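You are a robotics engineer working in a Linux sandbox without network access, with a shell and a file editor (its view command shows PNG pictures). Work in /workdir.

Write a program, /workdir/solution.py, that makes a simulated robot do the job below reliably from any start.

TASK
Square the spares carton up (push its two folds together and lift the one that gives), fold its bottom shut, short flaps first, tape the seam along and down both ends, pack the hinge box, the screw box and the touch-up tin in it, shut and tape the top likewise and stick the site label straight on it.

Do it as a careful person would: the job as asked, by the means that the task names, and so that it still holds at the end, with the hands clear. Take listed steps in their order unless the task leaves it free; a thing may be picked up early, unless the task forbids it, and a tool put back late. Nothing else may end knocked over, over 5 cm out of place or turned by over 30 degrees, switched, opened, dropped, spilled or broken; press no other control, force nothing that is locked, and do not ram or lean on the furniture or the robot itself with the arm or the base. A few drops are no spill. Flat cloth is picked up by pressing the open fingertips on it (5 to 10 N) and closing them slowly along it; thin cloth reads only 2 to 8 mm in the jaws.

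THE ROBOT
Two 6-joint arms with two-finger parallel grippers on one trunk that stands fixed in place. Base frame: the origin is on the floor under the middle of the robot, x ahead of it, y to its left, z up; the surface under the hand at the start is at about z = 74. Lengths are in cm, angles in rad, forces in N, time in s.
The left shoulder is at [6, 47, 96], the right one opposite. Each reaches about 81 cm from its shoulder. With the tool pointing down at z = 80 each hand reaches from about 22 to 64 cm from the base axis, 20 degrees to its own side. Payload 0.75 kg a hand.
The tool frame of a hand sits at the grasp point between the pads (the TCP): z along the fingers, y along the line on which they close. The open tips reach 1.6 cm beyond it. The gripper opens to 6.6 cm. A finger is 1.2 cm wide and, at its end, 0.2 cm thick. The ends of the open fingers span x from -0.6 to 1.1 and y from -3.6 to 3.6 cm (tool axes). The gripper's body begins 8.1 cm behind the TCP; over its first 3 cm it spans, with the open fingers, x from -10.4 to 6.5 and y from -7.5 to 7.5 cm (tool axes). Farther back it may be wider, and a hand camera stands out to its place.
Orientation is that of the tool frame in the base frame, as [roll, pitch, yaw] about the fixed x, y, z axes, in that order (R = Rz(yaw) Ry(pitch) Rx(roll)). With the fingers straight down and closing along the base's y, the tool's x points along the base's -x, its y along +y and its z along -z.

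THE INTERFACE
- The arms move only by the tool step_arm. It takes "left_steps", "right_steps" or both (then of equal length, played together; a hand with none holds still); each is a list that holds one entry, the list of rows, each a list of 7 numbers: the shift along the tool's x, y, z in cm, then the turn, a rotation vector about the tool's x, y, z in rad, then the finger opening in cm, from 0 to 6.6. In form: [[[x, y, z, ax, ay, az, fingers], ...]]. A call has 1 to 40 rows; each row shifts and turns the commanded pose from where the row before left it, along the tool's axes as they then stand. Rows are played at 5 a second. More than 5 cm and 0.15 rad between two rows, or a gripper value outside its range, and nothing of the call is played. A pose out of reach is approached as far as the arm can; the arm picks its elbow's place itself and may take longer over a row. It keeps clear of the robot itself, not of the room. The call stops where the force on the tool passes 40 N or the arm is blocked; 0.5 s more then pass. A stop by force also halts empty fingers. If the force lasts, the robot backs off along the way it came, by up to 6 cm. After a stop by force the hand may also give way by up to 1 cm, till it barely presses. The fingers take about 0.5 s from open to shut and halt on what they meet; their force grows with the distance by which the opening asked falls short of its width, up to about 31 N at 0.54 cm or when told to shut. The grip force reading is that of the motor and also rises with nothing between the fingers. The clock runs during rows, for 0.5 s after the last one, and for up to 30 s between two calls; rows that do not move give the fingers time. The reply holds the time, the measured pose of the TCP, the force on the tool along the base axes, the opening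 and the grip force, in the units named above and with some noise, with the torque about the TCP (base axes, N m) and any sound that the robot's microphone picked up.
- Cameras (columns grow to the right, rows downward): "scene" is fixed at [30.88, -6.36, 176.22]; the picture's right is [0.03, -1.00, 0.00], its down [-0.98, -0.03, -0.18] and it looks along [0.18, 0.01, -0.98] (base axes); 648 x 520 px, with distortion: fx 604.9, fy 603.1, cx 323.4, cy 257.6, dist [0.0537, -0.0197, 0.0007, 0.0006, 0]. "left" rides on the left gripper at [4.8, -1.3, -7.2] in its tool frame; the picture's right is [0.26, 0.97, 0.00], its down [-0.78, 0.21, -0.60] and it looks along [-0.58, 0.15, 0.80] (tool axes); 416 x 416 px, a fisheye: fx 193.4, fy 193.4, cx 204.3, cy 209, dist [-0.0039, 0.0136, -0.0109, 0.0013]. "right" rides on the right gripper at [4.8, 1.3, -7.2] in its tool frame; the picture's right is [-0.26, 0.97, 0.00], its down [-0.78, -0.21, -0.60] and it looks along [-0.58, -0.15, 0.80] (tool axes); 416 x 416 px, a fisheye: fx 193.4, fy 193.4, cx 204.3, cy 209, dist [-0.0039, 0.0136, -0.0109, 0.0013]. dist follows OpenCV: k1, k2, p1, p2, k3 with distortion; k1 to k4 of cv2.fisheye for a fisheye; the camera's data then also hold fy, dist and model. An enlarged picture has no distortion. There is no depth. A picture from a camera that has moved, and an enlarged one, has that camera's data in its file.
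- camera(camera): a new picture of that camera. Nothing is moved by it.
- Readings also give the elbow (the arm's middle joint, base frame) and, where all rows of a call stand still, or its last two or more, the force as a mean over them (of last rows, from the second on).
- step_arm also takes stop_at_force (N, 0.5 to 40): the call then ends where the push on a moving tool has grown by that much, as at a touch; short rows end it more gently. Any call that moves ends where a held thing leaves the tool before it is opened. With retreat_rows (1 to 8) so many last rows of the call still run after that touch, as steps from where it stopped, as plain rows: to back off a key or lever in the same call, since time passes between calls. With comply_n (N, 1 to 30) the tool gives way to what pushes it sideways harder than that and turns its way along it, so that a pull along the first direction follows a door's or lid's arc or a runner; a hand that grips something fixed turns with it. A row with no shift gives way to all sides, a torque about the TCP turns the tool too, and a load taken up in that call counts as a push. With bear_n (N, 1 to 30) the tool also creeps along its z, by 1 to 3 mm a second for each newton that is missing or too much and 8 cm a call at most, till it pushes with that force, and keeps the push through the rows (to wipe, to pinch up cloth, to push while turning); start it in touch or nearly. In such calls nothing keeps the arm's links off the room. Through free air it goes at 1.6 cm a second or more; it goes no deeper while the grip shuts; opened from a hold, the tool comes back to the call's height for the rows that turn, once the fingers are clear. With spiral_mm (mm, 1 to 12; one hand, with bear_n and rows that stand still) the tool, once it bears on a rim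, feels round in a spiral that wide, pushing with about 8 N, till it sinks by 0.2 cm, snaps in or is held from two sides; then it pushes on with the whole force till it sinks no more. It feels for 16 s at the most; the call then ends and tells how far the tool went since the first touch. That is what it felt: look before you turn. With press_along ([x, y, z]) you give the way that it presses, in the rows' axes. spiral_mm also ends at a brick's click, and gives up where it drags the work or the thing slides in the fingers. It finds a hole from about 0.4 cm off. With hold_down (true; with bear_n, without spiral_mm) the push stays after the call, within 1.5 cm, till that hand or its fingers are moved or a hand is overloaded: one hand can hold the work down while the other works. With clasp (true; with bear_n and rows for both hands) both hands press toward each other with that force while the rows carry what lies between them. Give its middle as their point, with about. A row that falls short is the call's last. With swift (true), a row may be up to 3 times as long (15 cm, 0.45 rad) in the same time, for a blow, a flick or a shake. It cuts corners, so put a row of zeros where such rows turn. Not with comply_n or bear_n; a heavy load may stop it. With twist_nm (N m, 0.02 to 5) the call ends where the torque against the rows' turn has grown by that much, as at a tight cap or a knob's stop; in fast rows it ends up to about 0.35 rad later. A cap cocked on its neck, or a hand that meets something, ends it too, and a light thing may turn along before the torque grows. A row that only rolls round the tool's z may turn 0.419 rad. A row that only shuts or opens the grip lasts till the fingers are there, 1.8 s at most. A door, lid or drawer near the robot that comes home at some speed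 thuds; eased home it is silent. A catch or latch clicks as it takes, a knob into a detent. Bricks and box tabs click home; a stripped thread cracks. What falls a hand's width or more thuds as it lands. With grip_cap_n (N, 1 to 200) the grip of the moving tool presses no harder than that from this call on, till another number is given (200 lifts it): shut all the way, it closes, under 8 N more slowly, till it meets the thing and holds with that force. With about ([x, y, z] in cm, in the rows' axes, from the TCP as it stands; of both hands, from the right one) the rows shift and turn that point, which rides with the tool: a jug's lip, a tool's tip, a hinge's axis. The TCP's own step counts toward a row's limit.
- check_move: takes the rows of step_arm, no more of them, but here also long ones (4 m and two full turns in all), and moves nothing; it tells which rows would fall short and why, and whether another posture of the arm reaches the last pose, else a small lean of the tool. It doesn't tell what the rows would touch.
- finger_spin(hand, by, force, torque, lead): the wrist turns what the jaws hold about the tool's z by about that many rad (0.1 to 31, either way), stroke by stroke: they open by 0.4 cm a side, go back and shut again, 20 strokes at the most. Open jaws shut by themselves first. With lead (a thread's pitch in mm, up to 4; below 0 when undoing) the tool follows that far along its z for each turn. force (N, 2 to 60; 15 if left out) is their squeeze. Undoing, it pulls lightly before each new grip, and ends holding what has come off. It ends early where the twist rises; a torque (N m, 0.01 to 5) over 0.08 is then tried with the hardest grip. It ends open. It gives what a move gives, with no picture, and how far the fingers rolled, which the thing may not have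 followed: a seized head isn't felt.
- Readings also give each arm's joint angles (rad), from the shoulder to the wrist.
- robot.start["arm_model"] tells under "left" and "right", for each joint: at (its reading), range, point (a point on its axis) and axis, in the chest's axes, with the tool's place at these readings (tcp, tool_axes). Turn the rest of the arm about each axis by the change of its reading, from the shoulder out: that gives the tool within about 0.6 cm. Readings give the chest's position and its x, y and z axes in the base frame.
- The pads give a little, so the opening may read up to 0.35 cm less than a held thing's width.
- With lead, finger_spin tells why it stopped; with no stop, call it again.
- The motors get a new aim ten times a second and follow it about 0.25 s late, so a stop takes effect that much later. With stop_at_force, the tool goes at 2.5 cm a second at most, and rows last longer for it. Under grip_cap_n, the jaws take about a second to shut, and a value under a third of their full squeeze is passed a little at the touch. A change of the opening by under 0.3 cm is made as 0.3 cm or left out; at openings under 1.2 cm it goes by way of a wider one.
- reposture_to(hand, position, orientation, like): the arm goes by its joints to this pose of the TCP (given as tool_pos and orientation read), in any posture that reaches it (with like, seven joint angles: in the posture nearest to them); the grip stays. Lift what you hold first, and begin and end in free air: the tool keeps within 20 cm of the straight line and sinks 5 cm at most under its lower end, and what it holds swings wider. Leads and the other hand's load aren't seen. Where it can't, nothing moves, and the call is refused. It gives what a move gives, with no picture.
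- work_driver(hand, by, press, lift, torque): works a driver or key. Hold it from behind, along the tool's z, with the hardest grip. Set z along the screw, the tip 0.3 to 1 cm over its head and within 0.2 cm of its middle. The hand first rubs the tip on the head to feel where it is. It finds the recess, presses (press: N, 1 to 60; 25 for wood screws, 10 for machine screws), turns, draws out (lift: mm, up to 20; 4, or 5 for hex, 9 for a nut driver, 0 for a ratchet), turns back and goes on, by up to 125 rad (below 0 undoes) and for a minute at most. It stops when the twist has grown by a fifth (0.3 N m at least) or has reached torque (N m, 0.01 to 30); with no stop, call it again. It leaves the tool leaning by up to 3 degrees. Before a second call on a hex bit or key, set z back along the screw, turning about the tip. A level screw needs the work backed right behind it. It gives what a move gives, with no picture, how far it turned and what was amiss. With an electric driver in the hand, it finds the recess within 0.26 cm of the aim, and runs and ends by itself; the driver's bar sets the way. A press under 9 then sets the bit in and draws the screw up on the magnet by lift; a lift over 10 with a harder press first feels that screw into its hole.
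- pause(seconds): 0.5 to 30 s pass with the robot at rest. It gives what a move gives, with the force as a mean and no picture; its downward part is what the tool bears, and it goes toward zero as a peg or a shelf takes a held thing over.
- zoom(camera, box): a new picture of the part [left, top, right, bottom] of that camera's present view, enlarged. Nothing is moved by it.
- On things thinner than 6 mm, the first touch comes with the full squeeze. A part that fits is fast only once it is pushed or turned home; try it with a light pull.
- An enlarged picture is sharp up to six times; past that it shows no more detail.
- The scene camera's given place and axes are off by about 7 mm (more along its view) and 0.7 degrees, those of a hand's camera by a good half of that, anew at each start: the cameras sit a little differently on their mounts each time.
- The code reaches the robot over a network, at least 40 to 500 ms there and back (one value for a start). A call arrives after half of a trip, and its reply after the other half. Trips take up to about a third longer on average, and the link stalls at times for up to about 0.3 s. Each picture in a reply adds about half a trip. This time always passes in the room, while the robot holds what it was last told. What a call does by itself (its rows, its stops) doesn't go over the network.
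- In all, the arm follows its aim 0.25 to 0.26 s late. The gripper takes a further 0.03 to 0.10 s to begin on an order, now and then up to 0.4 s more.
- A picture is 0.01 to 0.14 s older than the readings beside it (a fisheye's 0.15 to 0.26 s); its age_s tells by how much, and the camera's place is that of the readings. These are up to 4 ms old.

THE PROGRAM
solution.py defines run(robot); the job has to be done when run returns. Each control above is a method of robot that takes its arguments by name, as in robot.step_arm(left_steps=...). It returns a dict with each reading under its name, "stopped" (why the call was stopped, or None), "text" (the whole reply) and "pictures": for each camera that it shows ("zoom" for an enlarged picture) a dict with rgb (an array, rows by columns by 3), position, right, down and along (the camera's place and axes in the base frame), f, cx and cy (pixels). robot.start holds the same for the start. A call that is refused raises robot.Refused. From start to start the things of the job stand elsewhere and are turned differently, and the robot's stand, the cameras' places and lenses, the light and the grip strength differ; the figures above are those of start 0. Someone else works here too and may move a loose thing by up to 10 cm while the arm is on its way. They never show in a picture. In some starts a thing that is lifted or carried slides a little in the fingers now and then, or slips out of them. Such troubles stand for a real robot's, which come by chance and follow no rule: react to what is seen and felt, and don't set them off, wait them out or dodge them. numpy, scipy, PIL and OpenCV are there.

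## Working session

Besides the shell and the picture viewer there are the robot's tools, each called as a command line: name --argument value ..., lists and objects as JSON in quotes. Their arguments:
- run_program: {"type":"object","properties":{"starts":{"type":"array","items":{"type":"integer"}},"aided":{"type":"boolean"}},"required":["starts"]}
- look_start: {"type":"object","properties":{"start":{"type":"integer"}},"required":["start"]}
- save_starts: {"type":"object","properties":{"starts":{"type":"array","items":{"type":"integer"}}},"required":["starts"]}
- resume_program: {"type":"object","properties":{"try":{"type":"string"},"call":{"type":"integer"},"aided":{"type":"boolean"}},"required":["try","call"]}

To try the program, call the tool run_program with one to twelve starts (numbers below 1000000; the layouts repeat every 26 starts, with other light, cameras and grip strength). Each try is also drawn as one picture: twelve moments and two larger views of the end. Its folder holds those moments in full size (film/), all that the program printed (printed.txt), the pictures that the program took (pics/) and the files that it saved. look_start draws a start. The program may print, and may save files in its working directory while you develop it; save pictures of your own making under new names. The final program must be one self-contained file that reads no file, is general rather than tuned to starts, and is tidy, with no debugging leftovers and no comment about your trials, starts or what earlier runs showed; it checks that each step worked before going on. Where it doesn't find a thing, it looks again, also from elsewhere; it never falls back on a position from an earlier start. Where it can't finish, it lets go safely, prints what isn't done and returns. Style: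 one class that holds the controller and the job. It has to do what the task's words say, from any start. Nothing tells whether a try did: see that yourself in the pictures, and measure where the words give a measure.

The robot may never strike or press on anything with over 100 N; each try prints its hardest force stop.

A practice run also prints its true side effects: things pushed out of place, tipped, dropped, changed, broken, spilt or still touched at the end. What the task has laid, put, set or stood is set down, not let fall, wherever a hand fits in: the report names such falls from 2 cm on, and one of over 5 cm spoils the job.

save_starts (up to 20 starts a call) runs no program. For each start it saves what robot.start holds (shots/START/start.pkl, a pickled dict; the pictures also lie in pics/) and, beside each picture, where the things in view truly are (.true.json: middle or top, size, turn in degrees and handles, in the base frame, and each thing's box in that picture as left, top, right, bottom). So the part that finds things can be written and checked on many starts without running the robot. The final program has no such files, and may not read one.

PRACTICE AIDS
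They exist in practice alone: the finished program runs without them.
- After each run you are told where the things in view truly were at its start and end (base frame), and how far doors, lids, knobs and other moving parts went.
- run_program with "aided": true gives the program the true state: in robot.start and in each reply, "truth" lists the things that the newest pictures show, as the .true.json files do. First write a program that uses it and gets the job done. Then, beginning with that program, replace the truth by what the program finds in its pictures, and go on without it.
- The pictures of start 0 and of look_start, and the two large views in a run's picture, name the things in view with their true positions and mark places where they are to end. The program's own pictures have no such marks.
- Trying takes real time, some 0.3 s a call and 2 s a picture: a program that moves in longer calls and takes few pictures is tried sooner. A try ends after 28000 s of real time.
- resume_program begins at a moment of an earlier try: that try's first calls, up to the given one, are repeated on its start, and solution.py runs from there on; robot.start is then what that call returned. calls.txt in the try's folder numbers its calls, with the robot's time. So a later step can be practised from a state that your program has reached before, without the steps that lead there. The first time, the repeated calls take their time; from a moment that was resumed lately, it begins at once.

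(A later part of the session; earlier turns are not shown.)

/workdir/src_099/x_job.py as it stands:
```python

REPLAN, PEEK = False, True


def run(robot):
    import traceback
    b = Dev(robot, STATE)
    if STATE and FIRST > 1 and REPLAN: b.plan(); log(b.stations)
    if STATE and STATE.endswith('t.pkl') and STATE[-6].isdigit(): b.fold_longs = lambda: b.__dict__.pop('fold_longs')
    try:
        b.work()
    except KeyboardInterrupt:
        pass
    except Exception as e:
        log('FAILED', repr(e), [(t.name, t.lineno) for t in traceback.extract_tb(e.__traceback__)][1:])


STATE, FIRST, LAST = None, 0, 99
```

```bash
cd /workdir/src; cat 40_motion.py 45_planning.py
```

```text
class Packer:
    """Drives the two soft arms in true space, looks at the work and does the job."""

    def __init__(self, robot):
        self.robot, self.now = robot, robot.start
        self.errors = {'left': np.zeros(18), 'right': np.zeros(18), 'scene': np.zeros(6), 'known': np.zeros(6)}
        self.q = {h: self.joints(h) for h in HANDS}
        self.sent = {h: pose(self.reading(h)[:3, 3], DOWN) for h in HANDS}
        self.jaw = {h: 6.6 for h in HANDS}
        self.trail = {h: np.zeros(6) for h in HANDS}
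        self.push = {h: np.zeros(3) for h in HANDS}
        self.load = {h: NO_LOAD for h in HANDS}
        self.obstacles, self.planned = dict(STAND), {}
        self.grey, self.spots, self.stations = {}, {}, {}
        self.edges, self.zone, self.grip_on_gun, self.grip_on_label = None, np.zeros((0, 4)), None, None
        self.state, self.possible, self.in_hand, self.latest, self.heard = 'flat', (), None, [], []
        self.rest, self.random = dict.fromkeys(HANDS, REST), np.random.default_rng(0)

    # ------------------------------------------------------------ readings

    def call(self, name, **arguments):
        try:
            reply = getattr(self.robot, name)(**arguments)
        except self.robot.Refused as refusal:
            raise RuntimeError(f'{name} was refused: {refusal}')
        if 'left_tool_pos' in reply:
            self.now = reply
        self.heard += re.findall(r'\w+', ' '.join(re.findall('heard: (.*)', reply['text'])))
        return reply

    def reading(self, hand):
        return pose(self.now[hand + '_tool_pos'], Rotation.from_euler('xyz', self.now[hand + '_orientation']).as_matrix())

    def motors(self, hand):
        rough = np.delete(self.now[hand + '_joint angles'], 2)
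        return ik_near(hand, self.reading(hand), rough)[0] if abs(rough[4]) > 0.1 and rough[2] > 0.3 else rough

    def joints(self, hand):
        return self.motors(hand) + self.errors[hand][:6]

    def place(self, hand, q):
        return footing(hand, self.errors[hand]) @ fk(hand, q)

    def tool(self, hand):
        return self.place(hand, self.joints(hand))

    def aim(self, hand):
        return self.place(hand, self.q[hand])

    def width(self, hand):
        return self.now[hand + '_gripper_width']

    # ------------------------------------------------------------ moving

    def room(self, hand, q):
        """How far the nearest joint is from its stop."""
        motors = q - self.errors[hand][:6]
        return min((motors - LIMITS[:, 0]).min(), (LIMITS[:, 1] - motors).min())

    def posture(self, hand, T, flipped=False, near=None):
        T = inv(footing(hand, self.errors[hand])) @ T
        q, spare = ik(hand, T, flipped) if near is None else ik_near(hand, T, near)
        if spare < 0.3 or self.room(hand, q) < 0.03:
            raise RuntimeError(f'the {hand} hand cannot reach {T[:3, 3].round()}')
        return q

    def rows(self, keys, pushes, speed):
        """For each hand, rows of joint angles and push that run through its key poses (straight) or key postures."""
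        paths = {h: [np.r_[self.q[h], self.push[h]]] for h in keys}
        for i in range(max(map(len, keys.values()))):
            count, excess = 1, 2
            while excess > 1.001:
                parts, excess = {}, 0
                for h in keys:
                    goal, q, push = keys[h][min(i, len(keys[h]) - 1)], paths[h][-1][:6], paths[h][-1][6:]
                    qs = [q]
                    for t in np.arange(1, count + 1) / count:
                        qs.append(q + (goal - q) * t if goal.ndim == 1 else self.posture(h, blend(self.place(h, q), goal, t), near=qs[-1]))
                    final = fk(h, qs[-1])[:3, :3].T @ pushes[h][min(i, len(pushes[h]) - 1)] if h in pushes else push
                    parts[h] = np.hstack([qs, np.linspace(push, final, count + 1)])[1:]
                    excess = max(excess, norm(final - push) / count / 2.5)
                    for a, b in zip(qs, qs[1:]):
                        step, turn = apart(fk(h, a), fk(h, b))
                        excess = max(excess, step / min(speed / 5, 3.8), turn / min(speed / 60, 0.115), np.abs(b - a).max() / 0.2)
                if count > 300:
                    raise RuntimeError('a path runs through a singular posture')
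                count = max(count + 1, math.ceil(count * excess))
            for h in keys:
                paths[h] += list(parts[h])
        return paths

    def order(self, hand, row, change):
        """The pose to ask for so that the soft arm comes to rest at the row's joint angles with the row's push."""
        q, load = row[:6], self.load[hand]
        self.trail[hand] = np.clip(self.trail[hand] + change[:6] / 0.003, -1, 1)
        down = TRAIL_DOWN + np.eye(6)[1] * 0.028 * max(0.0, math.sin(q[1] + CRANK + 0.1))
        friction = self.trail[hand] * np.where(self.trail[hand] > 0, TRAIL_UP, down)
        bend = give(hand, q, row[6:], load['point']) + give(hand, q, load['weight'] * fk(hand, q)[2, :3], load['middle'])
        return fk(hand, q - self.errors[hand][:6] + bend + friction)

    def move(self, left=None, right=None, speed=18.0, jaws=None, push=None, wait=0, steady=False, **options):
        """Moves through poses or postures; push gives the force that each hand is to exert at each of them.

        A steady move does not help the joints over their friction where they turn back, as that makes the hand hop.
        """
        keys = {h: [k] if isinstance(k, np.ndarray) else list(k) for h, k in zip(HANDS, (left, right)) if k is not None}
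        pushes = {h: np.atleast_2d(force) for h, force in (push or {}).items()}
        for h in [*(jaws or {}), *pushes]:
            keys.setdefault(h, [self.q[h]])
        paths = {h: path + path[-1:] * wait for h, path in self.rows(keys, pushes, speed).items()}
        self.jaw.update(jaws or {})
        total = min(map(len, paths.values())) - 1
        for first in range(0, total, 40):
            last = min(total, first + 40)
            orders, steps = {h: [self.sent[h]] for h in paths}, {h + '_steps': [[]] for h in paths}
            for (h, path), i in itertools.product(paths.items(), range(first, last)):
                A, B = orders[h][-1], self.order(h, path[i + 1], (path[i + 1] - path[i]) * (not steady))
                step, turn = apart(A, B)
                orders[h].append(blend(A, B, 1 / max(1, step / 4.95, turn / 0.149)))
                D = inv(A) @ orders[h][-1]
                steps[h + '_steps'][0].append(np.r_[D[:3, 3], rotvec(D[:3, :3]), self.jaw[h]].tolist())
            reply = self.call('step_arm', **steps, **options)
            if reply['stopped'] or 'out of reach' in reply['text']:
                self.catch_up(reply['text'], orders)
                raise RuntimeError('a move ended early: ' + (reply['stopped'] or 'out of reach'))
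            for h, path in paths.items():
                self.sent[h], self.q[h], self.push[h] = orders[h][-1], path[last][:6], path[last][6:]

    def catch_up(self, text, orders):
        """Finds out where the commands stand after a call that ended early."""
        for h in HANDS:
            here = self.reading(h)
            if 'now the measured one' in text:
                self.sent[h] = here
            elif h in orders:
                way = [blend(A, B, t) for A, B in zip(orders[h], orders[h][1:]) for t in np.linspace(0, 1, 11)]
                self.sent[h] = min(way, key=lambda T: np.dot(apart(T, here), (1, 3)))
            else:
                continue
            self.q[h], self.push[h] = self.joints(h), np.zeros(3)

    def grip(self, hands, width, **options):
        self.move(jaws={h: width for h in hands}, wait=3, **options)

    def relax(self, *hands):
        self.move(push={h: np.zeros(3) for h in hands})

    def settle(self, *hands):
        """In free air: takes what the hands are off their aim out of the moves that follow."""
        for h in hands:
            self.sent[h] = self.reading(h) @ inv(fk(h, self.q[h] - self.errors[h][:6])) @ self.sent[h]

    def reposture(self, hand, q):
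        """Goes by the joints, as a wrist has to in order to flip over."""
        motors = q - self.errors[hand][:6]
        T = fk(hand, motors)
        reply = self.call('reposture_to', hand=hand, position=T[:3, 3].tolist(), like=np.insert(motors, 2, 0).tolist(),
                          orientation=Rotation.from_matrix(T[:3, :3]).as_euler('xyz').tolist())
        if reply['stopped']:
            self.catch_up(reply['text'], {hand: [self.reading(hand)] * 2})
            raise RuntimeError('a move ended early: ' + reply['stopped'])
        self.sent[hand], self.q[hand] = T, q

    # ------------------------------------------------------------ finding a free way

    def balls(self, hand, q, jaw=None, load=None):
        T, elbow, wrist = links(hand, q)
        own = np.vstack([hand_balls(hand, self.jaw[hand] if jaw is None else jaw), (load or self.load[hand])['balls']])
        forearm = np.column_stack([np.linspace(wrist, elbow, 8), np.full(8, 3.6)])
        return carried(footing(hand, self.errors[hand]), np.vstack([carried(T, own), forearm]))

    def route(self, hand, goal, jaw, margin=2.5):
        """Postures up to the goal that keep clear of everything known, less so only near a tight start or end."""
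        start, other = self.q[hand], self.balls(OTHER[hand], self.q[OTHER[hand]])
        low, high = LIMITS.T + self.errors[hand][:6] + [[0.1], [-0.1]]
        (low if goal[4] > 0 else high)[4] = math.copysign(0.25, goal[4])

        def body(q):
            return self.balls(hand, q, jaw)

        def distances(balls):
            return np.array([gap_between(balls, other)] + [gap(balls, o) for o in self.obstacles.values()])

        def dip(q):
            return abs(fk(hand, q)[2, 2])

        load, ends = self.load[hand], [(body(q), distances(body(q)) - 0.25) for q in (start, goal)]
        steepest, weakest = max(load['dip'], dip(start) + 0.04, dip(goal) + 0.04), min(0, strength(hand, start, load['weight']))

        def free(q):
            balls = body(q)
            need = np.min([slack + 0.2 * norm((balls - end)[:, :3]).max() for end, slack in ends], axis=0)
            return np.all(distances(balls) >= np.minimum(need, margin)) and strength(hand, q, load['weight']) > weakest and dip(q) <= steepest

        def clear(a, b):
            count = math.ceil((norm((body(a) - body(b))[:, :3]).max() + 5 * np.abs(a - b).max()) / 1.5) + 1
            return all(free(a + (b - a) * i / count) for i in sorted(range(1, count + 1), key=lambda i: i * 0.618 % 1))

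        def tree(q):
            T = fk(hand, q)
            ways = [[q]]
            for step in (-4 * T[:3, 2], -8 * T[:3, 2], 6 * Z, 12 * Z, 22 * Z, 8 * Z - 5 * T[:3, 2],
                         8 * unit(shoulder(hand) - T[:3, 3]) - 8 * T[:3, 2]):
                out, spare = ik_near(hand, shifted(T, step), q)
                if spare > 1 and np.all(out > low) and np.all(out < high) and clear(q, out):
                    ways.append([q, out])
            return ways

        def shortcut(way):
            if len(way) == 1:
                return []
            i = next(i for i in range(len(way) - 1, 0, -1) if i == 1 or clear(way[0], way[i]))
            return [way[i]] + shortcut(way[i:])

        if clear(start, goal):
            return [goal]
        trees, random = (tree(start), tree(goal)), self.random
        for a, b in sorted(itertools.product(*trees), key=lambda pair: np.abs(pair[0][-1] - pair[1][-1]) @ SWEEP):
            if clear(a[-1], b[-1]):
                return shortcut(a + b[::-1])
        for i in range(1500):
            aim = np.clip(start + random.random() * (goal - start) + random.normal(0, 0.25 + i / 1500, 6), low, high)
            way = min(trees[i % 2], key=lambda w: np.abs(w[-1] - aim) @ SWEEP)
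            new = way[-1] + (aim - way[-1]) * min(1, 25 / (np.abs(way[-1] - aim) @ SWEEP))
            if clear(way[-1], new):
                trees[i % 2].append(way + [new])
                for rest in sorted(trees[1 - i % 2], key=lambda w: np.abs(w[-1] - new) @ SWEEP)[:2]:
                    if clear(new, rest[-1]):
                        return shortcut((way + [new] + rest[::-1])[::-1 if i % 2 else 1])
        raise RuntimeError(f'no free way for the {hand} hand')

    def travel(self, hand, goal, jaw=None, **options):
        """Goes through free air to a pose or posture, round all that is known."""
        goal = goal if goal.ndim == 1 else self.posture(hand, goal)
        jaw = self.jaw[hand] if jaw is None else jaw
        if goal[4] * self.q[hand][4] < 0:
            roll, bend = (goal + self.q[hand])[[3, 5]] / 2, 0.3 * np.sign(goal[4])
            self.travel(hand, np.array([0.35, -0.6, 2.1, roll[0], -bend, roll[1]]), jaw)
            self.reposture(hand, np.array([0.35, -0.6, 2.1, roll[0], bend, roll[1]]))
        self.move(**{hand: self.route(hand, goal, max(jaw, self.jaw[hand]))}, jaws={hand: jaw}, wait=1, **options)
        self.settle(hand)


    # ------------------------------------------------------------ planning

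    def trace(self, script):
        """Follows a script on paper: the postures for its free steps, what each pose has to spare (cm) and the balls that it sweeps."""
        postures, spares, swept = {}, [], []
        for hand in HANDS:
            runs, jaw, load = [], self.jaw[hand], self.load[hand]
            for number, step in enumerate(script):
                jaw, poses = step.get('jaws', {}).get(hand, jaw), step.get(hand, [])
                for T in [poses] if isinstance(poses, np.ndarray) else poses:
                    load = step.get('load', load)
                    if step.get('free') or not runs:
                        runs.append((number, []))
                    runs[-1][1].append((inv(footing(hand, self.errors[hand])) @ T, jaw, load))
            for number, run in runs:
                qs, spare = self.chain(hand, [T for T, _, _ in run], 0)
                if min(spare) < 1:
                    qs, spare = max((qs, spare), self.chain(hand, [T for T, _, _ in run], 1), key=lambda option: np.minimum(option[1], 1).sum())
                postures[number] = qs[0]
                for room, q, (_, jaw, load) in zip(spare, qs, run):
                    swept.append(self.balls(hand, q, jaw, load))
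                    spares.append(min(room, strength(hand, q, load['weight']), gap(swept[-1][:HAND_BALLS], STAND['plate']) + 0.9))
        for points in (step['passes'] for step in script if 'passes' in step):
            swept.append(np.column_stack([points, np.zeros(len(points))]))
        return postures, spares, swept

    def chain(self, hand, poses, flipped):
        qs, spare = [ik(hand, poses[0], flipped)[0]], []
        for T in poses:
            q, reach = ik_near(hand, T, qs[-1])
            qs.append(q)
            bend = (q[4] - np.array([0, self.errors[hand][4]])) * (-1 if flipped else 1)
            wrist = min(np.interp(bend.min(), (-2, 0.07, 0.14, 0.27, 2), (-40, 0.6, 1.3, 2, 40)), 2.5 * (math.pi - abs(q[3] - qs[-2][3])))
            spare.append(min(reach + 0.3, 25 * self.room(hand, q), wrist))
        return qs[1:], spare

    def margins(self, script, names):
        """All that a script has to spare: in reach, which weighs most, from these obstacles and on the table's top."""
        _, spares, swept = self.trace(script)
        starts, balls = np.cumsum([0] + [len(b) for b in swept[:-1]]), np.vstack(swept)
        clear = np.min([gaps(balls, obstacle) for name, obstacle in (self.obstacles | self.planned).items() if name in names], axis=0)
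        support = [step['rests'][:, 0].min() - self.edges[0] + 3.5 for step in script if 'rests' in step]
        return np.r_[np.minimum(spares, 4 * np.array(spares) - 4.4), np.minimum.reduceat(clear, starts), support]

    def arrange(self, script, usual):
        """The values (x, y, yaw, ...) near the usual ones that leave the script most room."""
        def values(x):
            return np.array(usual) + (x - 10) * np.array([2, 2, 4, 2, 2, 2])[:len(x)]

        def shortfalls(x):
            return np.r_[np.maximum(0, 2 - self.margins(script(values(x)), FIXED)) ** 1.5, 0.1 * (x - 10)]
        results = []
        for first in ((0, 0), (-2, -2), (0, -3), (-1, 2), (0, 4)):
            results.append(least_squares(shortfalls, 10 + np.pad(first, (0, len(usual) - 2)), diff_step=0.003, x_scale=0.1,
                                         xtol=0.003, ftol=0.02, max_nfev=12))
            if results[-1].fun.max() < 2.5:
                break
        return values(min(results, key=lambda result: result.cost).x)

    def choose(self, script, options, names):
        """The first of the options that leaves the script room enough, else the one that leaves most; and that room."""
        best = (math.inf,)
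        for option in options:
            margins = self.margins(script(*option), names)
            if margins.min() > 0.8:
                return option, margins.min()
            best = min(best, ((np.maximum(0, 1.5 - margins) ** 6).sum(), option, margins.min()), key=lambda entry: entry[0])
        return best[1:]

    def best(self, script, options, names=('plate', 'label', 'leaflet')):
        return script(*self.choose(script, options, names)[0])

    def play(self, script, first=0, last=None):
        """Carries out a script, or this part of it."""
        postures, spares, _ = self.trace(script)
        if min(spares, default=1) < 0.6:
            raise RuntimeError('the work is out of reach')
        shifts = dict.fromkeys(HANDS, 0 * Z)
        for number, step in list(enumerate(script))[first:last]:
            hand = 'left' if 'left' in step else 'right'
            self.load[hand] = step.get('load', self.load[hand])
            if step.get('free'):
                jaw = step.get('jaws', self.jaw)[hand]
                if jaw != self.jaw[hand] or np.abs(postures[number] - self.q[hand]) @ SWEEP > 5:
                    self.travel(hand, postures[number], jaw)
            else:
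                self.move(**{key: [shifted(T, shifts[key]) for T in np.reshape(value, (-1, 4, 4))] if key in HANDS else value
                             for key, value in step.items() if key not in REMARKS})
            self.settle(*step.get('settle', ()))
            for hand in step.get('feel', ()):
                shifts[hand] = (self.tool(hand) - self.aim(hand))[2, 3] * Z
                if shifts[hand][2] > 0.4:
                    raise RuntimeError(f'the {hand} hand did not come down to the table')
            if any(not 0.05 < self.width(hand) < 0.9 for hand in step.get('holding', ())):
                raise RuntimeError('a flap is not in the jaws')
```

```bash
cd /workdir; ls runs/105_start123 runs/105_start123/film; grep -n -i "stop\|limit" runs/105_start123/calls.txt | head -20; head -c 600 runs/105_start123/calls.txt; cat src/st.sh src/x_job.py
```

```text
runs/105_start123:
calls.txt
film
film.png
pics
printed.txt
solution.py

runs/105_start123/film:
00_0s.png
01_108s.png
02_362s.png
03_550s.png
04_786s.png
05_935s.png
06_1051s.png
07_1126s.png
08_1234s.png
09_1316s.png
10_1404s.png
11_1451s.png
1 3.7 s step_arm
2 6.1 s step_arm
3 6.5 s camera
4 11.2 s step_arm
5 11.6 s camera
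6 17.9 s step_arm
7 18.2 s camera
8 26.7 s step_arm
9 27.1 s camera
10 29.9 s step_arm
11 30.2 s camera
12 37.6 s step_arm
13 38.0 s camera
14 42.0 s step_arm
15 42.4 s camera
16 45.0 s step_arm
17 45.3 s camera
18 49.1 s step_arm
19 49.4 s camera
20 53.0 s step_arm
21 53.4 s camera
22 61.6 s step_arm
23 61.9 s camera
24 63.9 s step_arm
25 64.3 s camera
26 67.1 s step_arm
27 70.7 s step_arm
28 71.0 s camera
29 75.1 s step_arm
30 75.4 s camera
31 77.9 s step_arm
32 78.2 s camera
33 80.8 s step_arm
34 81.1 s camer#!/bin/bash
# st.sh RUN_DIR|- STATE_NAME FIRST LAST : build the dev program resuming from a saved state
cd /workdir/src; s=None; [ "$1" != - ] && s="'/workdir/runs/$1/$2.pkl'" && grep "^== $2 " ../runs/$1/log.txt
sed -i "s|^STATE, FIRST, LAST = .*|STATE, FIRST, LAST = $s, $3, $4|" x_job.py; python3 mk.py x_job.py

REPLAN, PEEK = False, True
Dev.TRACE = ()


def run(robot):
    import traceback
    b = Dev(robot, STATE)
    if STATE and FIRST > 1 and REPLAN: b.plan(); log(b.stations)
    if STATE and STATE.endswith('t.pkl') and STATE[-6].isdigit(): b.fold_longs = lambda: b.__dict__.pop('fold_longs')
    try:
        b.work()
    except KeyboardInterrupt:
        pass
    except Exception as e:
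        log('FAILED', repr(e), [(t.name, t.lineno) for t in traceback.extract_tb(e.__traceback__)][1:])


STATE, FIRST, LAST = None, 0, 99
```

```bash
cd /workdir/src; ./st.sh - - 0 8; cat 50_seeing.py 55_finding.py
```

```text
    # ------------------------------------------------------------ looking

    def view(self, camera, picture):
        """A picture with what is needed to measure in it."""
        if camera not in self.grey:
            self.grey[camera] = table_grey(picture)
        arms = [self.balls(h, self.joints(h), self.width(h)) for h in HANDS if h != camera]
        if camera in HANDS:
            arms.append(carried(self.tool(camera), finger_balls(self.width(camera)) * [1, 1, 1, 1.35]))
        view = {'camera': camera, 'picture': picture, 'image': balanced(picture, self.grey[camera]),
                'arms': np.vstack(arms), 'mount': camera_pose(picture)}
        if camera in HANDS:
            view.update(motors=self.motors(camera), mount=inv(self.reading(camera)) @ view['mount'])
        return view

    def look(self, camera):
        return self.view(camera, self.call('camera', camera=camera)['pictures'][camera])

    def looks(self, name):
        """Views by the scene camera and by each empty hand that is near the thing."""
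        near = [h for h in HANDS if self.load[h] is NO_LOAD and norm(self.aim(h)[:2, 3] - self.spots[name][:2]) < 42]
        self.latest = [self.look(camera) for camera in (*near, 'scene')]
        return self.latest

    def eye(self, view, error=None):
        """Where the camera of a view truly was."""
        camera = view['camera']
        error = self.errors[camera] if error is None else error
        T = view['mount'] @ offset(error[-6:])
        return footing(camera, error) @ fk(camera, view['motors'] + error[:6]) @ T if camera in HANDS else T

    def overhead(self, views, points, names):
        """The maps of the named colours at these points, blended from all views, and the weight that each view has at each point."""
        sums, weights = dict.fromkeys(names, 0), []
        for view in views:
            eye = self.eye(view)
            maps, way = colours(view, project(view['picture'], eye, points)), eye[:3, 3] - points
            weight = maps['known'] * ramp(way[..., 2] / norm(way), 0.55, 0.9) * (way @ eye[:3, 2] < 0)
            weights.append(np.float32(weight * ~hidden(eye[:3, 3], points, view['arms']) * np.minimum(view['picture']['f'] / norm(way), 10)))
            for c in names:
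                sums[c] = sums[c] + (maps[c].T * weights[-1].T).T
        return {c: np.float32(sums[c].T / (sum(weights).T + 0.05)).T for c in names}, np.array(weights)

    def table_edge(self, views, points, contrast):
        """The first row of these points on the table's plane at which the table ends in a straight line, or the view does."""
        maps, weights = self.overhead(views, points, ['rgb'])
        balls = np.insert(points.reshape(-1, 3), 3, 2.5, axis=1)
        bare = np.min([gaps(balls, self.obstacles[name]) for name in ('carton', 'label', 'gun', *GOODS)], axis=0) > 0
        usable = (weights.sum(axis=0) > 1) & bare.reshape(points.shape[:2])
        change = np.ma.masked_array(maps['rgb'][4:] - maps['rgb'][:-4], np.dstack([~(usable[4:] & usable[:-4])] * 3))
        strength = norm(np.ma.median(change, axis=1).filled(1))
        return points[3 + np.argmax(np.r_[strength, 1] > contrast), 0]

    def seam(self, view, rim):
        """The dark line between the long flaps: how plain it is, how far it lies off the rim's middle and how far it is turned."""
        best, across = (0, 0, 0), np.arange(-50, 51) * 0.06
        maps, weights = self.overhead([view], app(rim, grid(np.arange(-44, 45) / 4, across, 0)), ['rgb', 'card'])
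        light = maps['rgb'].mean(axis=2) + 0.05
        beside, card = (np.minimum(np.roll(a, 7, 1), np.roll(a, -7, 1)) for a in (light, maps['card'] * (weights[0] > 0.3)))
        groove = np.clip(1 - light / beside, 0, 0.5) * card
        for turn in np.arange(-7, 7.1, 0.25):
            line = sum(np.roll(row, -round((i - 44) / 4 * sin(turn) / 0.06)) for i, row in enumerate(groove)) / 4
            best = max(best, (line.max() - np.median(line), across[line.argmax()], turn))
        return best

    def match(self, views, name, spot, reach, turns):
        """The best match of a thing within reach (cm) of a spot and at these turns from it: its score, up to 1, and its spot."""
        parts = shape(name, spot)
        height = max(p[1][2, 3] for p in parts)
        radius = max(norm(p[1][:2, 3] - spot[:2]) + norm(p[2]) for p in parts) + 2
        step = max(0.3, radius / 50)
        inner, outer = (np.arange(-int(r / step), int(r / step) + 1) * step for r in (radius, radius + reach))
        maps, weights = self.overhead(views, grid(spot[0] + outer, spot[1] + outer, height), {p[0] for p in parts} - {'any'})
        unseen = np.float32(0.35 * ramp(weights.sum(axis=0), 0.5, 0))
        origin = np.average([self.eye(view)[:3, 3] for view in views], axis=0, weights=weights.sum(axis=(1, 2)) + 1e-9)
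        best = (-1, spot)
        for turn in turns:
            turned = np.r_[spot[:2], spot[2] + turn, spot[3:]]
            seen, score = cast(origin, grid(spot[0] + inner, spot[1] + inner, height), shape(name, turned)), 0
            for colour, values in maps.items():
                inside = seen == colour
                around = (cv2.blur(np.float32(inside), (9, 9)) > 0.1) & ~inside & (seen != 'any')
                template = np.float32(inside / max(1, inside.sum()) - around / max(1, around.sum()))
                score = score + cv2.matchTemplate(values + unseen, template, cv2.TM_CCORR) / len(maps)
            where = np.array(np.unravel_index(score.argmax(), score.shape))
            if score.max() > best[0]:
                best = (float(score.max()), np.r_[turned[:2] + (where - (len(score) - 1) / 2) * step, turned[2:]])
        return best

    def fit(self, views, spots, reaches, calibrate=False):
        """Moves the things (and the cameras' and joints' errors) till their outlines lie on those in the views.

        Gives the spots, and for each thing the share of its outline that the better views show there.
        """
        state = {name: np.array(spot, float) for name, spot in spots.items()}
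        prior = {name: (spot.copy(), spread(spot)) for name, spot in state.items()}
        for camera in {view['camera'] for view in views} if calibrate else ():
            state[camera] = self.errors[camera].copy()
            prior[camera] = (0, ERROR_SPREAD[camera in HANDS])
        ends = np.cumsum([0] + [len(x) for x in state.values()])
        columns = {key: slice(a, b) for key, a, b in zip(state, ends, ends[1:])}
        for reach in reaches:
            bodies = {name: [shape(name, state[name] + d) for d in nudges(prior[name][1])] for name in spots}
            slopes, misses, noise, shares = [], [], [], {name: [0.0] for name in spots}
            for view in views:
                camera, picture = view['camera'], view['picture']
                eyes = [self.eye(view, state[camera] + d) for d in nudges(prior[camera][1])] if calibrate else [self.eye(view)]
                for name, body in bodies.items():
                    index, local, found, normal, count = outline(view, eyes[0], body[0], reach)
                    if len(index) < 4:
                        continue
                    points = [placed_points(parts, index, local) for parts in body]
                    slope = np.zeros((len(index), ends[-1]))
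                    for key, pairs in ((name, [(eyes[0], p) for p in points]), (camera, [(e, points[0]) for e in eyes])):
                        miss = np.column_stack([((project(picture, *pair) - found) * normal).sum(axis=1) for pair in pairs])
                        if key in columns:
                            slope[:, columns[key]] = (miss[:, 1:] - miss[:, :1]) / NUDGE
                    pixel = norm(points[0] - eyes[0][:3, 3]) / picture['f']
                    slopes.append(slope), misses.append(miss[:, 0]), noise.append(np.hypot(0.4, max(0.06, reach / 5) / pixel))
                    shares[name].append((np.abs(miss[:, 0]) < np.hypot(0.8, 0.2 / pixel)).sum() / max(count, 20))
            if not slopes:
                return spots, dict.fromkeys(spots, 0.0)
            noise = np.concatenate(noise)
            slope, miss = np.vstack(slopes) / noise[:, None], np.concatenate(misses) / noise
            drift, step = np.concatenate([(state[key] - prior[key][0]) / prior[key][1] for key in state]), np.zeros(ends[-1])
            for _ in range(8):
                weighted = slope.T / (1 + (miss + slope @ step) ** 2) / 6
                step = -np.linalg.solve(weighted @ slope + np.eye(ends[-1]), weighted @ miss + drift)
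            for key in state:
                state[key] += step[columns[key]] * prior[key][1]
        for camera in state.keys() - spots.keys():
            if camera in HANDS:
                self.q[camera] = self.q[camera] + (state[camera] - self.errors[camera])[:6]
            self.errors[camera] = state[camera]
        return {name: state[name] for name in spots}, {name: sorted(found)[-1 - len(found) // 5] for name, found in shares.items()}

    # ------------------------------------------------------------ finding the things

    def note(self, name, spot):
        self.spots[name] = np.array(spot, float)
        self.obstacles['carton' if name in CARTON else name] = bulk(name, spot)
        if name in CARTON:
            self.state = name

    def seek(self, name, spot, views, reach=12, search=False):
        """Looks for a thing at a spot, then within reach (cm) of there; gives how well it fits, and where."""
        def fitted(guess):
            spots, shares = self.fit(views, {name: guess}, (2, 1.2, 0.7, 0.4, 0.3))
            return shares[name], spots[name]
        result = (0, None) if search else fitted(spot)
        if result[0] > 0.8:
            return result
        return max(result, fitted(self.match(views, name, spot, reach, TURNS.get(name, range(-24, 25, 6)))[1]), key=lambda pair: pair[0])

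    def find(self, name, views, reach=12, search=False):
        share, spot = self.seek(name, self.spots[name], views, reach, search)
        found = share > (0.4 if self.errors['scene'].any() else 0.2)
        if found:
            self.note(name, spot)
        return found

    def identify(self):
        """Finds the carton, and with that in which of its possible states it is."""
        views, guesses = self.looks(self.state), [(state, self.spots[state]) for state in self.possible or [self.state]]
        guesses += [(state, np.r_[spot[:3], corner]) for state, spot in guesses if state == 'lying' for corner in (20, 45)]
        share, spot, state = max(((*self.seek(*guess, views), guess[0]) for guess in guesses), key=lambda fit: fit[0])
        if self.possible == tuple(RIM):
            shut = self.shows('lit card', app(placed(spot, RIM['inverted']), [(x, y, 0) for x in range(-9, 10) for y in (-5, 0, 5)])) > 0.85
            state = 'inverted' if shut else 'upright'
            share, spot = self.seek(state, np.r_[spot[:3], self.spots[state][3:]], views)
        if share > 0.5:
            self.note(state, spot)
        else:
            self.locate(state)
        self.possible = ()
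        return state

    def withdraw(self, *hands):
        for hand in hands or HANDS:
            if np.abs(self.q[hand] - self.rest[hand]).max() > 0.1:
                self.travel(hand, self.rest[hand], speed=25)

    def resting(self, hand, camera):
        """A posture to wait in, in which the arm hides little of the bench from a camera at this place."""
        bench = grid(np.arange(26, 60, 2), np.arange(-34, 20, 2), TABLE + 8)
        postures = [REST + [turn, lean, -lean, 0, 0, 0] for lean in (0, -0.3) for turn in (0, -0.4, -0.8, 0.3)]
        return min(postures, key=lambda q: hidden(camera, bench, self.balls(hand, q) + [0, 0, 0, 1.5]).mean() + 0.03 * norm(q - REST))

    def above(self, hand, place):
        """The pose from which a hand's camera looks down on a place, past its fingers."""
        way = (place - shoulder(hand)) * [1, 1, 0]
        wrist = shoulder(hand) + np.clip(norm(way) - 4, 24, 45) * unit(way) + 33 * Z
        return back(pose(wrist, axes(place - wrist, -way)), -HAND)

    def locate(self, name, guess=None, reach=12):
        """Finds a thing from where the hands are or, failing that, with a hand's camera over it."""
        if guess is not None:
            self.note(name, guess)
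        if not self.find(name, self.looks(name), reach):
            hand = 'left' if self.spots[name][1] > -5 and not self.push['left'].any() or self.load['right']['weight'] else 'right'
            self.withdraw(hand)
            scene = self.look('scene')
            self.travel(hand, self.above(hand, placed(self.spots[name])[:3, 3]))
            if not self.find(name, [scene, self.look(hand)], 2 * reach):
                raise RuntimeError(f'the {name} {"carton " * (name in CARTON)}is not to be seen')
        return self.spots[name]

    def shows(self, colour, points):
        """The share of this colour at those of the points that the latest views can see; 0.5 if they see none."""
        maps, weights = self.overhead(self.latest, np.array([points]), [colour])
        return np.average(maps[colour], weights=weights.sum(axis=0)) if weights.max() > 1 else 0.5

    def confirm(self, colour, points, complaint):
        if self.shows(colour, points) < 0.35:
            raise RuntimeError(complaint)

    def approach(self, name, script, camera=None):
        """Plays a script's first, free steps, following the thing if it has been moved meanwhile; gives the script as it then stands.

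        If a hand's camera is named, the hand closes in by one more step, and the script is aimed by that camera alone.
        """
        for _ in range(4):
            before, steps = self.spots[name], script()
            hands = [hand for step in steps[:2] for hand in HANDS if step.get('free') and hand in step]
            self.play(steps, 0, len(hands) + bool(camera))
            if self.find(name, [self.look(camera)] if camera else self.looks(name)) and change(self.spots[name], before) < 1.5:
                self.note(name, self.spots[name] if camera else before)
                return script()
            self.withdraw(*hands)
            if change(self.locate(name, before), before) < 1:
                self.play(script(), 0, len(hands))
                return script()
        raise RuntimeError('the work does not keep still')

    def sights(self, hand, target):
        """Postures, as unlike as can be, from which a hand's camera sees the target."""
        found, random = [], np.random.default_rng(0)
        heading, other = math.degrees(math.atan2(*(target - shoulder(hand))[1::-1])), self.balls(OTHER[hand], self.q[OTHER[hand]])
        for _ in range(600):
            wrist = shoulder(hand) + Rz(heading + random.uniform(-35, 35)) @ [random.uniform(28, 56), 0, random.uniform(4, 30)]
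            R = axes(target - wrist, -Rz(heading)[:, 0]) @ Rz(random.uniform(-100, 100)) @ Ry(random.uniform(-5, 30)) @ Rx(random.uniform(-25, 25))
            q, spare = ik(hand, pose(wrist + HAND * R[:, 2], R))
            if spare > 2 and self.room(hand, q) > 0.3 and q[4] > 0.4:
                balls = self.balls(hand, q)
                if min(gap(balls, obstacle) for obstacle in self.obstacles.values()) > 3 and gap_between(balls, other) > 5:
                    found.append(q)
        chosen = [self.q[hand]]
        for _ in range(9):
            chosen.append(max(found, key=lambda q: norm((q - np.array(chosen)) * [2, 2, 2, 1, 1.5, 0.7]).min()))
        for i in range(1, 9):
            chosen[i:] = sorted(chosen[i:], key=lambda q: np.abs(q - chosen[i - 1]).max())
        return chosen[1:]

    def survey(self):
        """Looks at the bench from many sides, to find all things and how far the joints and cameras are off."""
        self.obstacles['unknown'] = block(pose([60, 0, 78]), [200, 200, 12]) + block(pose([80, -15, 90]), [40, 80, 26])
        self.spots = {name: np.array(middle, float) for name, (middle, _) in SEARCH.items()}
        camera = np.array(self.robot.start['pictures']['scene']['position'])
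        self.obstacles['camera'] = block(pose(camera), [8, 8, 8])
        self.rest = {hand: self.resting(hand, camera) for hand in HANDS}
        self.withdraw()
        views = [self.look('scene')]
        if not self.find('flat', views, SEARCH['flat'][1], True):
            self.locate('flat')
        first = self.spots['flat']
        for hand in HANDS:
            for q in self.sights(hand, app(placed(first), [0, -8.5, 1])):
                self.travel(hand, q, speed=25)
                views.append(self.look(hand))
            for x, y in ((42, 22), (50, 32)) if hand == 'left' else ((48, -52),):
                self.travel(hand, pose([x, y, 100], DOWN @ Ry(10)), speed=25)
                views.append(self.look(hand))
            self.withdraw(hand)
        if norm((self.locate('flat') - first) * [1, 1, 0.3]) > 1.2:
            raise RuntimeError('the carton was moved during the survey')
        spots, shares = self.fit(views, {'flat': first}, (5, 4, 3, 2, 1.2, 0.7, 0.4), calibrate=True)
        if shares['flat'] < 0.3:
            raise RuntimeError('the views do not agree')
        self.note('flat', spots['flat'])
        for name in ('label', 'gun', *GOODS):
            if not self.find(name, views, SEARCH[name][1], True):
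                self.locate(name, reach=SEARCH[name][1])
        things = {name: self.spots[name] for name in ('flat', 'label', 'gun', *GOODS)}
        for name, spot in self.fit(views, things, (0.7, 0.4, 0.3), calibrate=True)[0].items():
            self.note(name, spot)
        self.note('leaflet', self.match(views, 'leaflet', self.spots['leaflet'], SEARCH['leaflet'][1], TURNS['leaflet'])[1])
        front = self.table_edge(views, grid(np.arange(39, 19, -0.25), np.arange(-60, 30, 0.5), TABLE), 0.09)[0]
        left = self.table_edge(views, grid(np.arange(front + 2, 72, 0.5), np.arange(24, 50, 0.25), TABLE).swapaxes(0, 1), 0.2)[1]
        self.edges = (front, left)
        del self.obstacles['unknown']
```

run_program --starts '[109,123]' --aided true

```text
start 109: the program ran to its end; ended at 673 s after 293 calls; force stops 0; side effects: none; picture: runs/106_start109/film.png
truly, at the start (base frame, cm): spares carton middle [37.1, -19.2, 74.2], turned -88.0 degrees; hinge box middle [44.0, 6.6, 75.8], turned -87.0 degrees; spares carton inside top [32.7, -19.3, 82.8], turned -88.0 degrees; screw box middle [33.9, 4.1, 75.9], turned -132.0 degrees; touch-up tin middle [36.5, 21.0, 76.0], turned 161.0 degrees; site label middle [52.0, 13.2, 81.5], turned -87.0 degrees; spares carton left wall middle [37.0, -15.7, 74.9], turned to 2.0 degrees (shut 90.0, open 0.0); spares carton left bottom flap middle [28.0, -16.0, 74.9], turned to 0.0 degrees (shut 90.0, open 0.0); spares carton front bottom flap middle [27.7, -19.5, 74.2], turned to 0.0 degrees (shut 90.0, open 0.0); spares carton left top flap middle [46.0, -15.4, 74.9], turned to 0.0 degrees (shut 90.0, open 0.0); spares carton front top flap middle [46.5, -18.9, 74.2], turned to 0.0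 degrees (shut 90.0, open 0.0); label feeder middle [54.6, 13.3, 77.7], turned -87.0 degrees; spares carton back wall middle [37.7, -36.1, 75.2], turned to 178.0 degrees (shut 90.0, open 0.0); spares carton back bottom flap middle [28.3, -36.5, 75.2], turned to 0.0 degrees (shut 90.0, open 0.0); spares carton back top flap middle [47.1, -35.8, 75.2], turned to 0.0 degrees (shut 90.0, open 0.0); carton leaflet middle [72.6, -13.5, 87.3], turned -91.0 degrees
truly, at the end (base frame, cm): spares carton middle [32.9, -17.8, 87.6], turned -33.0 degrees; hinge box middle [56.8, 31.3, 75.8], turned 91.0 degrees; spares carton inside top [37.7, -10.5, 92.1], turned -33.0 degrees; screw box middle [47.2, 27.1, 75.9], turned 0.0 degrees; touch-up tin middle [31.2, 27.4, 76.0], turned 160.0 degrees; site label middle [52.0, 13.2, 81.5], turned -87.0 degrees; spares carton front bottom flap middle [35.3, -14.2, 92.7], turned to 90.2 degrees (shut 90.0, open 0.0); spares carton right bottom flap middle [44.6, -14.9, 92.3], turned to 90.0 degrees (shut 90.0, open 0.0); spares carton right wall middle [48.1, -17.4, 87.6], turned to 87.9 degrees (shut 90.0, open 0.0); spares carton left bottom flap middle [31.3, -6.5, 92.3], turned to 90.0 degrees (shut 90.0, open 0.0); spares carton back bottom flap middle [40.6, -7.2, 92.7], turned to 90.3 degrees (shut 90.0, open 0.0); spares carton front top flap middle [33.0, -17.7, 78.3], turned to 1.0 degrees (shut 90.0, open 0.0); red tape gun middle [52.1, -57.0, 76.9], turned 19.0 degrees; spares carton right top flap middle [48.1, -17.4, 78.7], turned to -0.1 degrees (shut 90.0, open 0.0); spares carton left wall middle [27.8, -4.0, 87.6], turned to 87.9 degrees (shut 90.0, open 0.0)
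truly, parts that move: spares carton left wall turns from 90 (shut) to 0 (open) degrees: 2 at the start, 2 to 135 on the way, 87.9 at the end; spares carton left bottom flap turns from 90 (shut) to 0 (open) degrees: 0 at the start, -17.6 to 136.5 on the way, 90 at the end; spares carton front bottom flap turns from 90 (shut) to 0 (open) degrees: 0 at the start, -2.1 to 90.3 on the way, 90.2 at the end; spares carton left top flap turns from 90 (shut) to 0 (open) degrees: 0 at the start, 0 to 0.1 on the way, 0.1 at the end; spares carton front top flap turns from 90 (shut) to 0 (open) degrees: 0 at the start, -2.8 to 4.9 on the way, 1 at the end; spares carton back wall turns from 90 (shut) to 0 (open) degrees: 178 at the start, 45 to 178 on the way, 92.1 at the end; spares carton back bottom flap turns from 90 (shut) to 0 (open) degrees: 0 at the start, -0.9 to 90.3 on the way, 90.3 at the end; spares carton back top flap turns from 90 (shut) to 0 (open) degrees: 0 at the start, -4 to 8.6 on the way, -0.3 at the end

start 123: the program ran to its end; ended at 766 s after 325 calls; force stops 0; side effects: none; picture: runs/106_start123/film.png
truly, at the start (base frame, cm): hinge box middle [38.9, 14.6, 75.8], turned -115.0 degrees; spares carton inside top [33.0, -17.3, 82.8], turned -106.0 degrees; screw box middle [39.3, 0.7, 75.9], turned -79.0 degrees; touch-up tin middle [28.7, 2.1, 76.0], turned 103.0 degrees; site label middle [51.7, 8.0, 81.5], turned -82.0 degrees; spares carton back top flap middle [41.8, -37.4, 75.2], turned to 0.0 degrees (shut 90.0, open 0.0); spares carton front top flap middle [46.4, -21.0, 74.2], turned to 0.0 degrees (shut 90.0, open 0.0); spares carton left top flap middle [47.0, -17.5, 74.9], turned to 0.0 degrees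 (shut 90.0, open 0.0); spares carton back wall middle [32.7, -34.8, 75.2], turned to 178.0 degrees (shut 90.0, open 0.0); spares carton left wall middle [38.3, -15.1, 74.9], turned to 2.0 degrees (shut 90.0, open 0.0); label feeder middle [54.3, 8.4, 77.7], turned -82.0 degrees; spares carton left bottom flap middle [29.6, -12.7, 74.9], turned to 0.0 degrees (shut 90.0, open 0.0); spares carton back bottom flap middle [23.7, -32.3, 75.2], turned to 0.0 degrees (shut 90.0, open 0.0); spares carton front bottom flap middle [28.3, -15.9, 74.2], turned to 0.0 degrees (shut 90.0, open 0.0); carton leaflet middle [76.7, -30.9, 87.3], turned -83.0 degrees; red tape gun middle [43.0, -56.9, 76.9], turned 0.0 degrees
truly, at the end (base frame, cm): spares carton middle [33.0, -18.2, 87.6], turned -32.0 degrees; hinge box middle [58.0, 25.2, 75.8], turned 90.0 degrees; spares carton inside top [37.6, -10.8, 92.1], turned -32.0 degrees; screw box middle [30.1, 25.4, 75.9], turned -89.0 degrees; touch-up tin middle [48.2, 25.4, 76.0], turned 103.0 degrees; site label middle [51.7, 8.0, 81.5], turned -82.0 degrees; spares carton front bottom flap middle [35.3, -14.5, 92.7], turned to 90.2 degrees (shut 90.0, open 0.0); spares carton right bottom flap middle [44.5, -15.0, 92.3], turned to 90.0 degrees (shut 90.0, open 0.0); spares carton right wall middle [48.1, -17.3, 87.6], turned to 88.7 degrees (shut 90.0, open 0.0); spares carton left bottom flap middle [31.0, -6.8, 92.3], turned to 90.0 degrees (shut 90.0, open 0.0); spares carton back bottom flap middle [40.2, -7.3, 92.7], turned to 90.3 degrees (shut 90.0, open 0.0); red tape gun middle [44.0, -56.8, 76.9], turned 0.0 degrees; spares carton front top flap middle [33.0, -18.1, 78.3], turned to 0.8 degrees (shut 90.0, open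 0.0); spares carton right top flap middle [48.1, -17.4, 78.7], turned to -0.1 degrees (shut 90.0, open 0.0); spares carton left wall middle [27.4, -4.4, 87.6], turned to 88.7 degrees (shut 90.0, open 0.0)
truly, parts that move: spares carton back top flap turns from 90 (shut) to 0 (open) degrees: 0 at the start, 0 to 5.9 on the way, 0.5 at the end; spares carton front top flap turns from 90 (shut) to 0 (open) degrees: 0 at the start, -1.3 to 8.6 on the way, 0.8 at the end; spares carton left top flap turns from 90 (shut) to 0 (open) degrees: 0 at the start, 0 to 0 on the way, 0 at the end; spares carton back wall turns from 90 (shut) to 0 (open) degrees: 178 at the start, 45 to 178 on the way, 91.3 at the end; spares carton left wall turns from 90 (shut) to 0 (open) degrees: 2 at the start, 2 to 135 on the way, 88.7 at the end; spares carton left bottom flap turns from 90 (shut) to 0 (open) degrees: 0 at the start, -18.9 to 135.7 on the way, 90 at the end; spares carton back bottom flap turns from 90 (shut) to 0 (open) degrees: 0 at the start, -3 to 90.3 on the way, 90.3 at the end; spares carton front bottom flap turns from 90 (shut) to 0 (open) degrees: 0 at the start, -2.2 to 90.3 on the way, 90.2 at the end
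```

```bash
cd /workdir; cat src/dev_overlay.py | head -150; grep -n "####" runs/106_start109/log.txt; 
```

```text
# ================================================================ development overlay
import os, pickle, sys, time
np.set_printoptions(precision=2, suppress=True, linewidth=220)


def log(*a):
    with open('log.txt', 'a') as f:
        print(*a, file=f)


class Dev(Packer):
    TRACE = ()
    share = []

    def __init__(self, robot, state=None):
        self.calls, self.things, self.stage = 0, {}, ''
        if state:
            self.robot = robot
            self.__dict__.update(pickle.load(open(state, 'rb'))); self.errors['known'] = np.zeros(6); self.heard = []
            self.load = {h: NO_LOAD if not len(l['balls']) else l if l['weight'] else LABEL_LOAD for h, l in self.load.items()}
            self.__dict__.setdefault('planned', {}); self.__dict__.setdefault('rest', dict.fromkeys(HANDS, REST)); self.obstacles.update(STAND)
            self.latest = []; self.__dict__.setdefault('random', np.random.default_rng(0)); self.__dict__.setdefault('possible', ()); self.__dict__.setdefault('in_hand', None); self.__dict__.setdefault('state', [n for n in CARTON if n in self.spots][-1])
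        else:
            super().__init__(robot)
            self.truths(robot.start)
        self.number = -1

    def save(self, name):
        d = {k: v for k, v in self.__dict__.items() if k not in ('robot', 'script', 'latest')}
        d['now'] = {k: v for k, v in self.now.items() if k != 'pictures'}
        pickle.dump(d, open(name + '.pkl', 'wb'))
        log(f'== {name} call {self.calls} t {self.now["time"]:.0f}')

    def truths(self, r):
        for t in r.get('truth', []):
            self.things[t['name'].replace('spares carton ', '')] = dict(t, call=self.calls)

    def where(self):
        f, out = sys._getframe(2), []
        while f:
            if f.f_code.co_name not in ('call', 'move', 'travel', 'grip', 'relax', 'where', 'run', 'look', 'looks', '<listcomp>', 'wrapped', 'play', 'approach', 'withdraw', '<module>', '<lambda>') and 'solution' in f.f_code.co_filename:
                out.append(f'{f.f_code.co_name}:{f.f_lineno}')
            f = f.f_back
        return out[0] if out else ''

    def call(self, name, **k):
        self.calls += 1
        r = super().call(name, **k)
        self.truths(r)
        if name in ('camera', 'zoom'):
            for cam, p in r['pictures'].items():
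                os.makedirs('dump', exist_ok=True)
                pickle.dump(dict(pic=p, src=k['camera'], now={a: v for a, v in self.now.items() if a != 'pictures'}, things=self.things, errors=self.errors,
                                 grey=self.grey, spots=self.spots, where=self.where(), calls=self.calls), open(f'dump/{self.calls:04d}_{k["camera"]}.pkl', 'wb'))
        else:
            extra = [l for l in r['text'].split('\n') if l and not l.startswith(('left_', 'right_', 'time', 'chest', 'left joints', 'right joints', 'stops so far'))]
            if extra:
                log('  NOTE', self.calls, ' | '.join(extra)[:230])
        return r

    def play(self, script, first=0, last=None):
        w = self.why(script)
        if w and w != self.__dict__.get('script'): log('  tight', self.where(), w)
        self.script = w
        super().play(script, first, last)

    def report(self, e):
        import traceback
        log('TROUBLE', e, [(t.name, t.lineno) for t in traceback.extract_tb(e.__traceback__) if t.name not in ('attempt', 'move', 'play')])
        self.call('camera', camera='scene'); self.angles()
        self.mishaps = self.__dict__.get('mishaps', []) + [(self.number, str(e)[:30])]
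        if self.mishaps.count(self.mishaps[-1]) > 2: log('FAILED repeatedly'); raise KeyboardInterrupt

    def confirm(self, colour, points, complaint):
        maps, weights = self.overhead(self.latest, np.array([points]), [colour])
        log('  confirm', colour, ''.join('-' if w < .3 else str(min(9, int(m * 10))) for m, w in zip(maps[colour][0], weights.sum(axis=0)[0])))
        super().confirm(colour, points, complaint)

    def seam(self, view, rim):
        r = super().seam(view, rim); log('  seam', view['camera'], np.round(r, 2)); return r

    def label_error(self, name, place, views):
        self.share = []
        try: e = super().label_error(name, place, views)
        finally: log('  label shares', np.round([s[name] for s in self.share], 2))
        t, c = self.things.get('site label'), self.things.get('inside')
        log('  label', name, e.round(1), 'true yaw', t and c and round(wrap(t['yaw'] + 90 - c['yaw'], 180), 1))
        return e

    def attempt(self, step, check, hands=HANDS, tries=5):
        name = '_'.join([step.func.__name__, step.args[0].split()[0]]) if hasattr(step, 'func') else step.__name__
        if hands != HANDS:
            self.save(f'{self.number}t')
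            return super().attempt(step, check, hands, tries)
        self.number += 1
        if self.number < FIRST: return
        if self.number >= LAST: raise KeyboardInterrupt
        import resource; log(f'#### {self.number} {name} t={self.now["time"]:.0f} cpu={time.process_time():.0f} mem={resource.getrusage(resource.RUSAGE_SELF).ru_maxrss // 1024}')
        try: super().attempt(step, check, hands, tries)
        except Exception as e:
            self.report(e); log('FAILED', name); raise
        self.angles(); self.save(str(self.number + 1))
        if name == 'plan': log(self.edges, self.stations)
        if name == 'put_gun_back' and PEEK: self.peek(self.state)

    def why(b, script, lim=0.6):
        out = {}
        def put(k, v):
            if v < lim: out[k] = min(out.get(k, 9), round(float(v), 1))
        post, _, _ = b.trace(script)
        for h in HANDS:
            q = None; jaw = b.jaw[h]; load = b.load[h]
            for n, st in enumerate(script):
                jaw = st.get('jaws', {}).get(h, jaw); ps = st.get(h, [])
                for T in [ps] if isinstance(ps, np.ndarray) else ps:
                    load = st.get('load', load); T = inv(footing(h, b.errors[h])) @ T
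                    if st.get('free') or q is None:
                        q = post[n] if st.get('free') else b.q[h]; sg = np.sign(q[4])
                    q, r = ik_near(h, T, q); put(f'{h[0]}{n}reach', r + .3); put(f'{h[0]}{n}strength', strength(h, q, load['weight'])); m = q - b.errors[h][:6]; d = np.minimum(m - LIMITS[:, 0], LIMITS[:, 1] - m)
                    put(f'{h[0]}{n}j{d.argmin()+1}', 25 * d.min()); put(f'{h[0]}{n}sing', 4.3 * min(sg * q[4], sg * m[4]))
                    B = b.balls(h, q, jaw, load)
                    for o in FIXED:
                        if o in b.obstacles and not (o == 'gun' and any('load' in s and s['load']['weight'] > 3 for s in script)) and not (o == 'label' and any(s.get('load') is LABEL_LOAD for s in script)): g = gaps(B, b.obstacles[o]); put(f'{h[0]}{n}{o}#{g.argmin()}', g.min() + lim)
        for n, st in enumerate(script):
            if 'passes' in st:
                for o in (*FIXED, *GOODS):
                    if o in b.obstacles: put(f'c{n}{o}', gap(np.column_stack([st['passes'], 0 * st['passes'][:, 0]]), b.obstacles[o]) + lim)
            if 'rests' in st: put(f'rest{n}', st['rests'][:, 0].min() - b.edges[0] + 3.5 + lim)
        return ' '.join(f'{k}={v if k[-1] in "hg" or k[-2] == "j" else round(v - lim, 1)}' for k, v in out.items())

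    def move(self, left=None, right=None, **k):
        try:
            super().move(left, right, **k)
        finally:
            out = [f'[{self.calls}] {self.where()}']
            for h, g in zip(HANDS, (left, right)):
                if g is not None or h in (k.get('jaws') or {}) or h in (k.get('push') or {}):
                    M = self.tool(h)
                    out.append(f"{h[0].upper()} p{M[:3, 3].round(1)} e{(M[:3, 3] - self.aim(h)[:3, 3]).round(1)} F{np.round(self.now[h + '_force'])} w{self.width(h)}")
            if self.load['right']['weight'] > 3 and right is not None:
                st = 'upright' if 'upright' in self.spots else 'inverted'; K = inv(placed(self.spots[st], RIM[st]))
                G = K @ self.tool('right') @ inv(self.grip_on_gun)
                out.append(f"roller {app(G, ROLLER).round(1)} aim {app(K @ self.aim('right') @ inv(self.grip_on_gun), ROLLER).round(1)} s{math.degrees(math.atan2(-G[2, 0], -G[0, 0])):.0f}")
            log(*out)
            with open('fric.txt', 'a') as f:
                for h, g in zip(HANDS, (left, right)):
                    if g is not None:
                        m = self.motors(h); print(h[0], self.where().split(':')[0], self.calls, round(norm(self.push[h]), 1), self.load[h]['weight'], k.get('speed', 18), *m.round(3), *self.trail[h].round(2), *(1000 * (m - ik_near(h, self.sent[h], m)[0])).round(1), file=f)
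        if self.where().split(':')[0] in self.TRACE:
1:#### 0 survey t=0 cpu=1 mem=96
36:#### 1 plan t=116 cpu=8 mem=217
40:#### 2 make_room t=116 cpu=15 mem=217
82:#### 3 square_up t=209 cpu=17 mem=217
116:#### 4 stand_up t=289 cpu=20 mem=217
137:#### 5 fold_shorts t=345 cpu=25 mem=217
164:#### 6 shut t=400 cpu=28 mem=217
296:#### 7 put_gun_back t=617 cpu=34 mem=217
```

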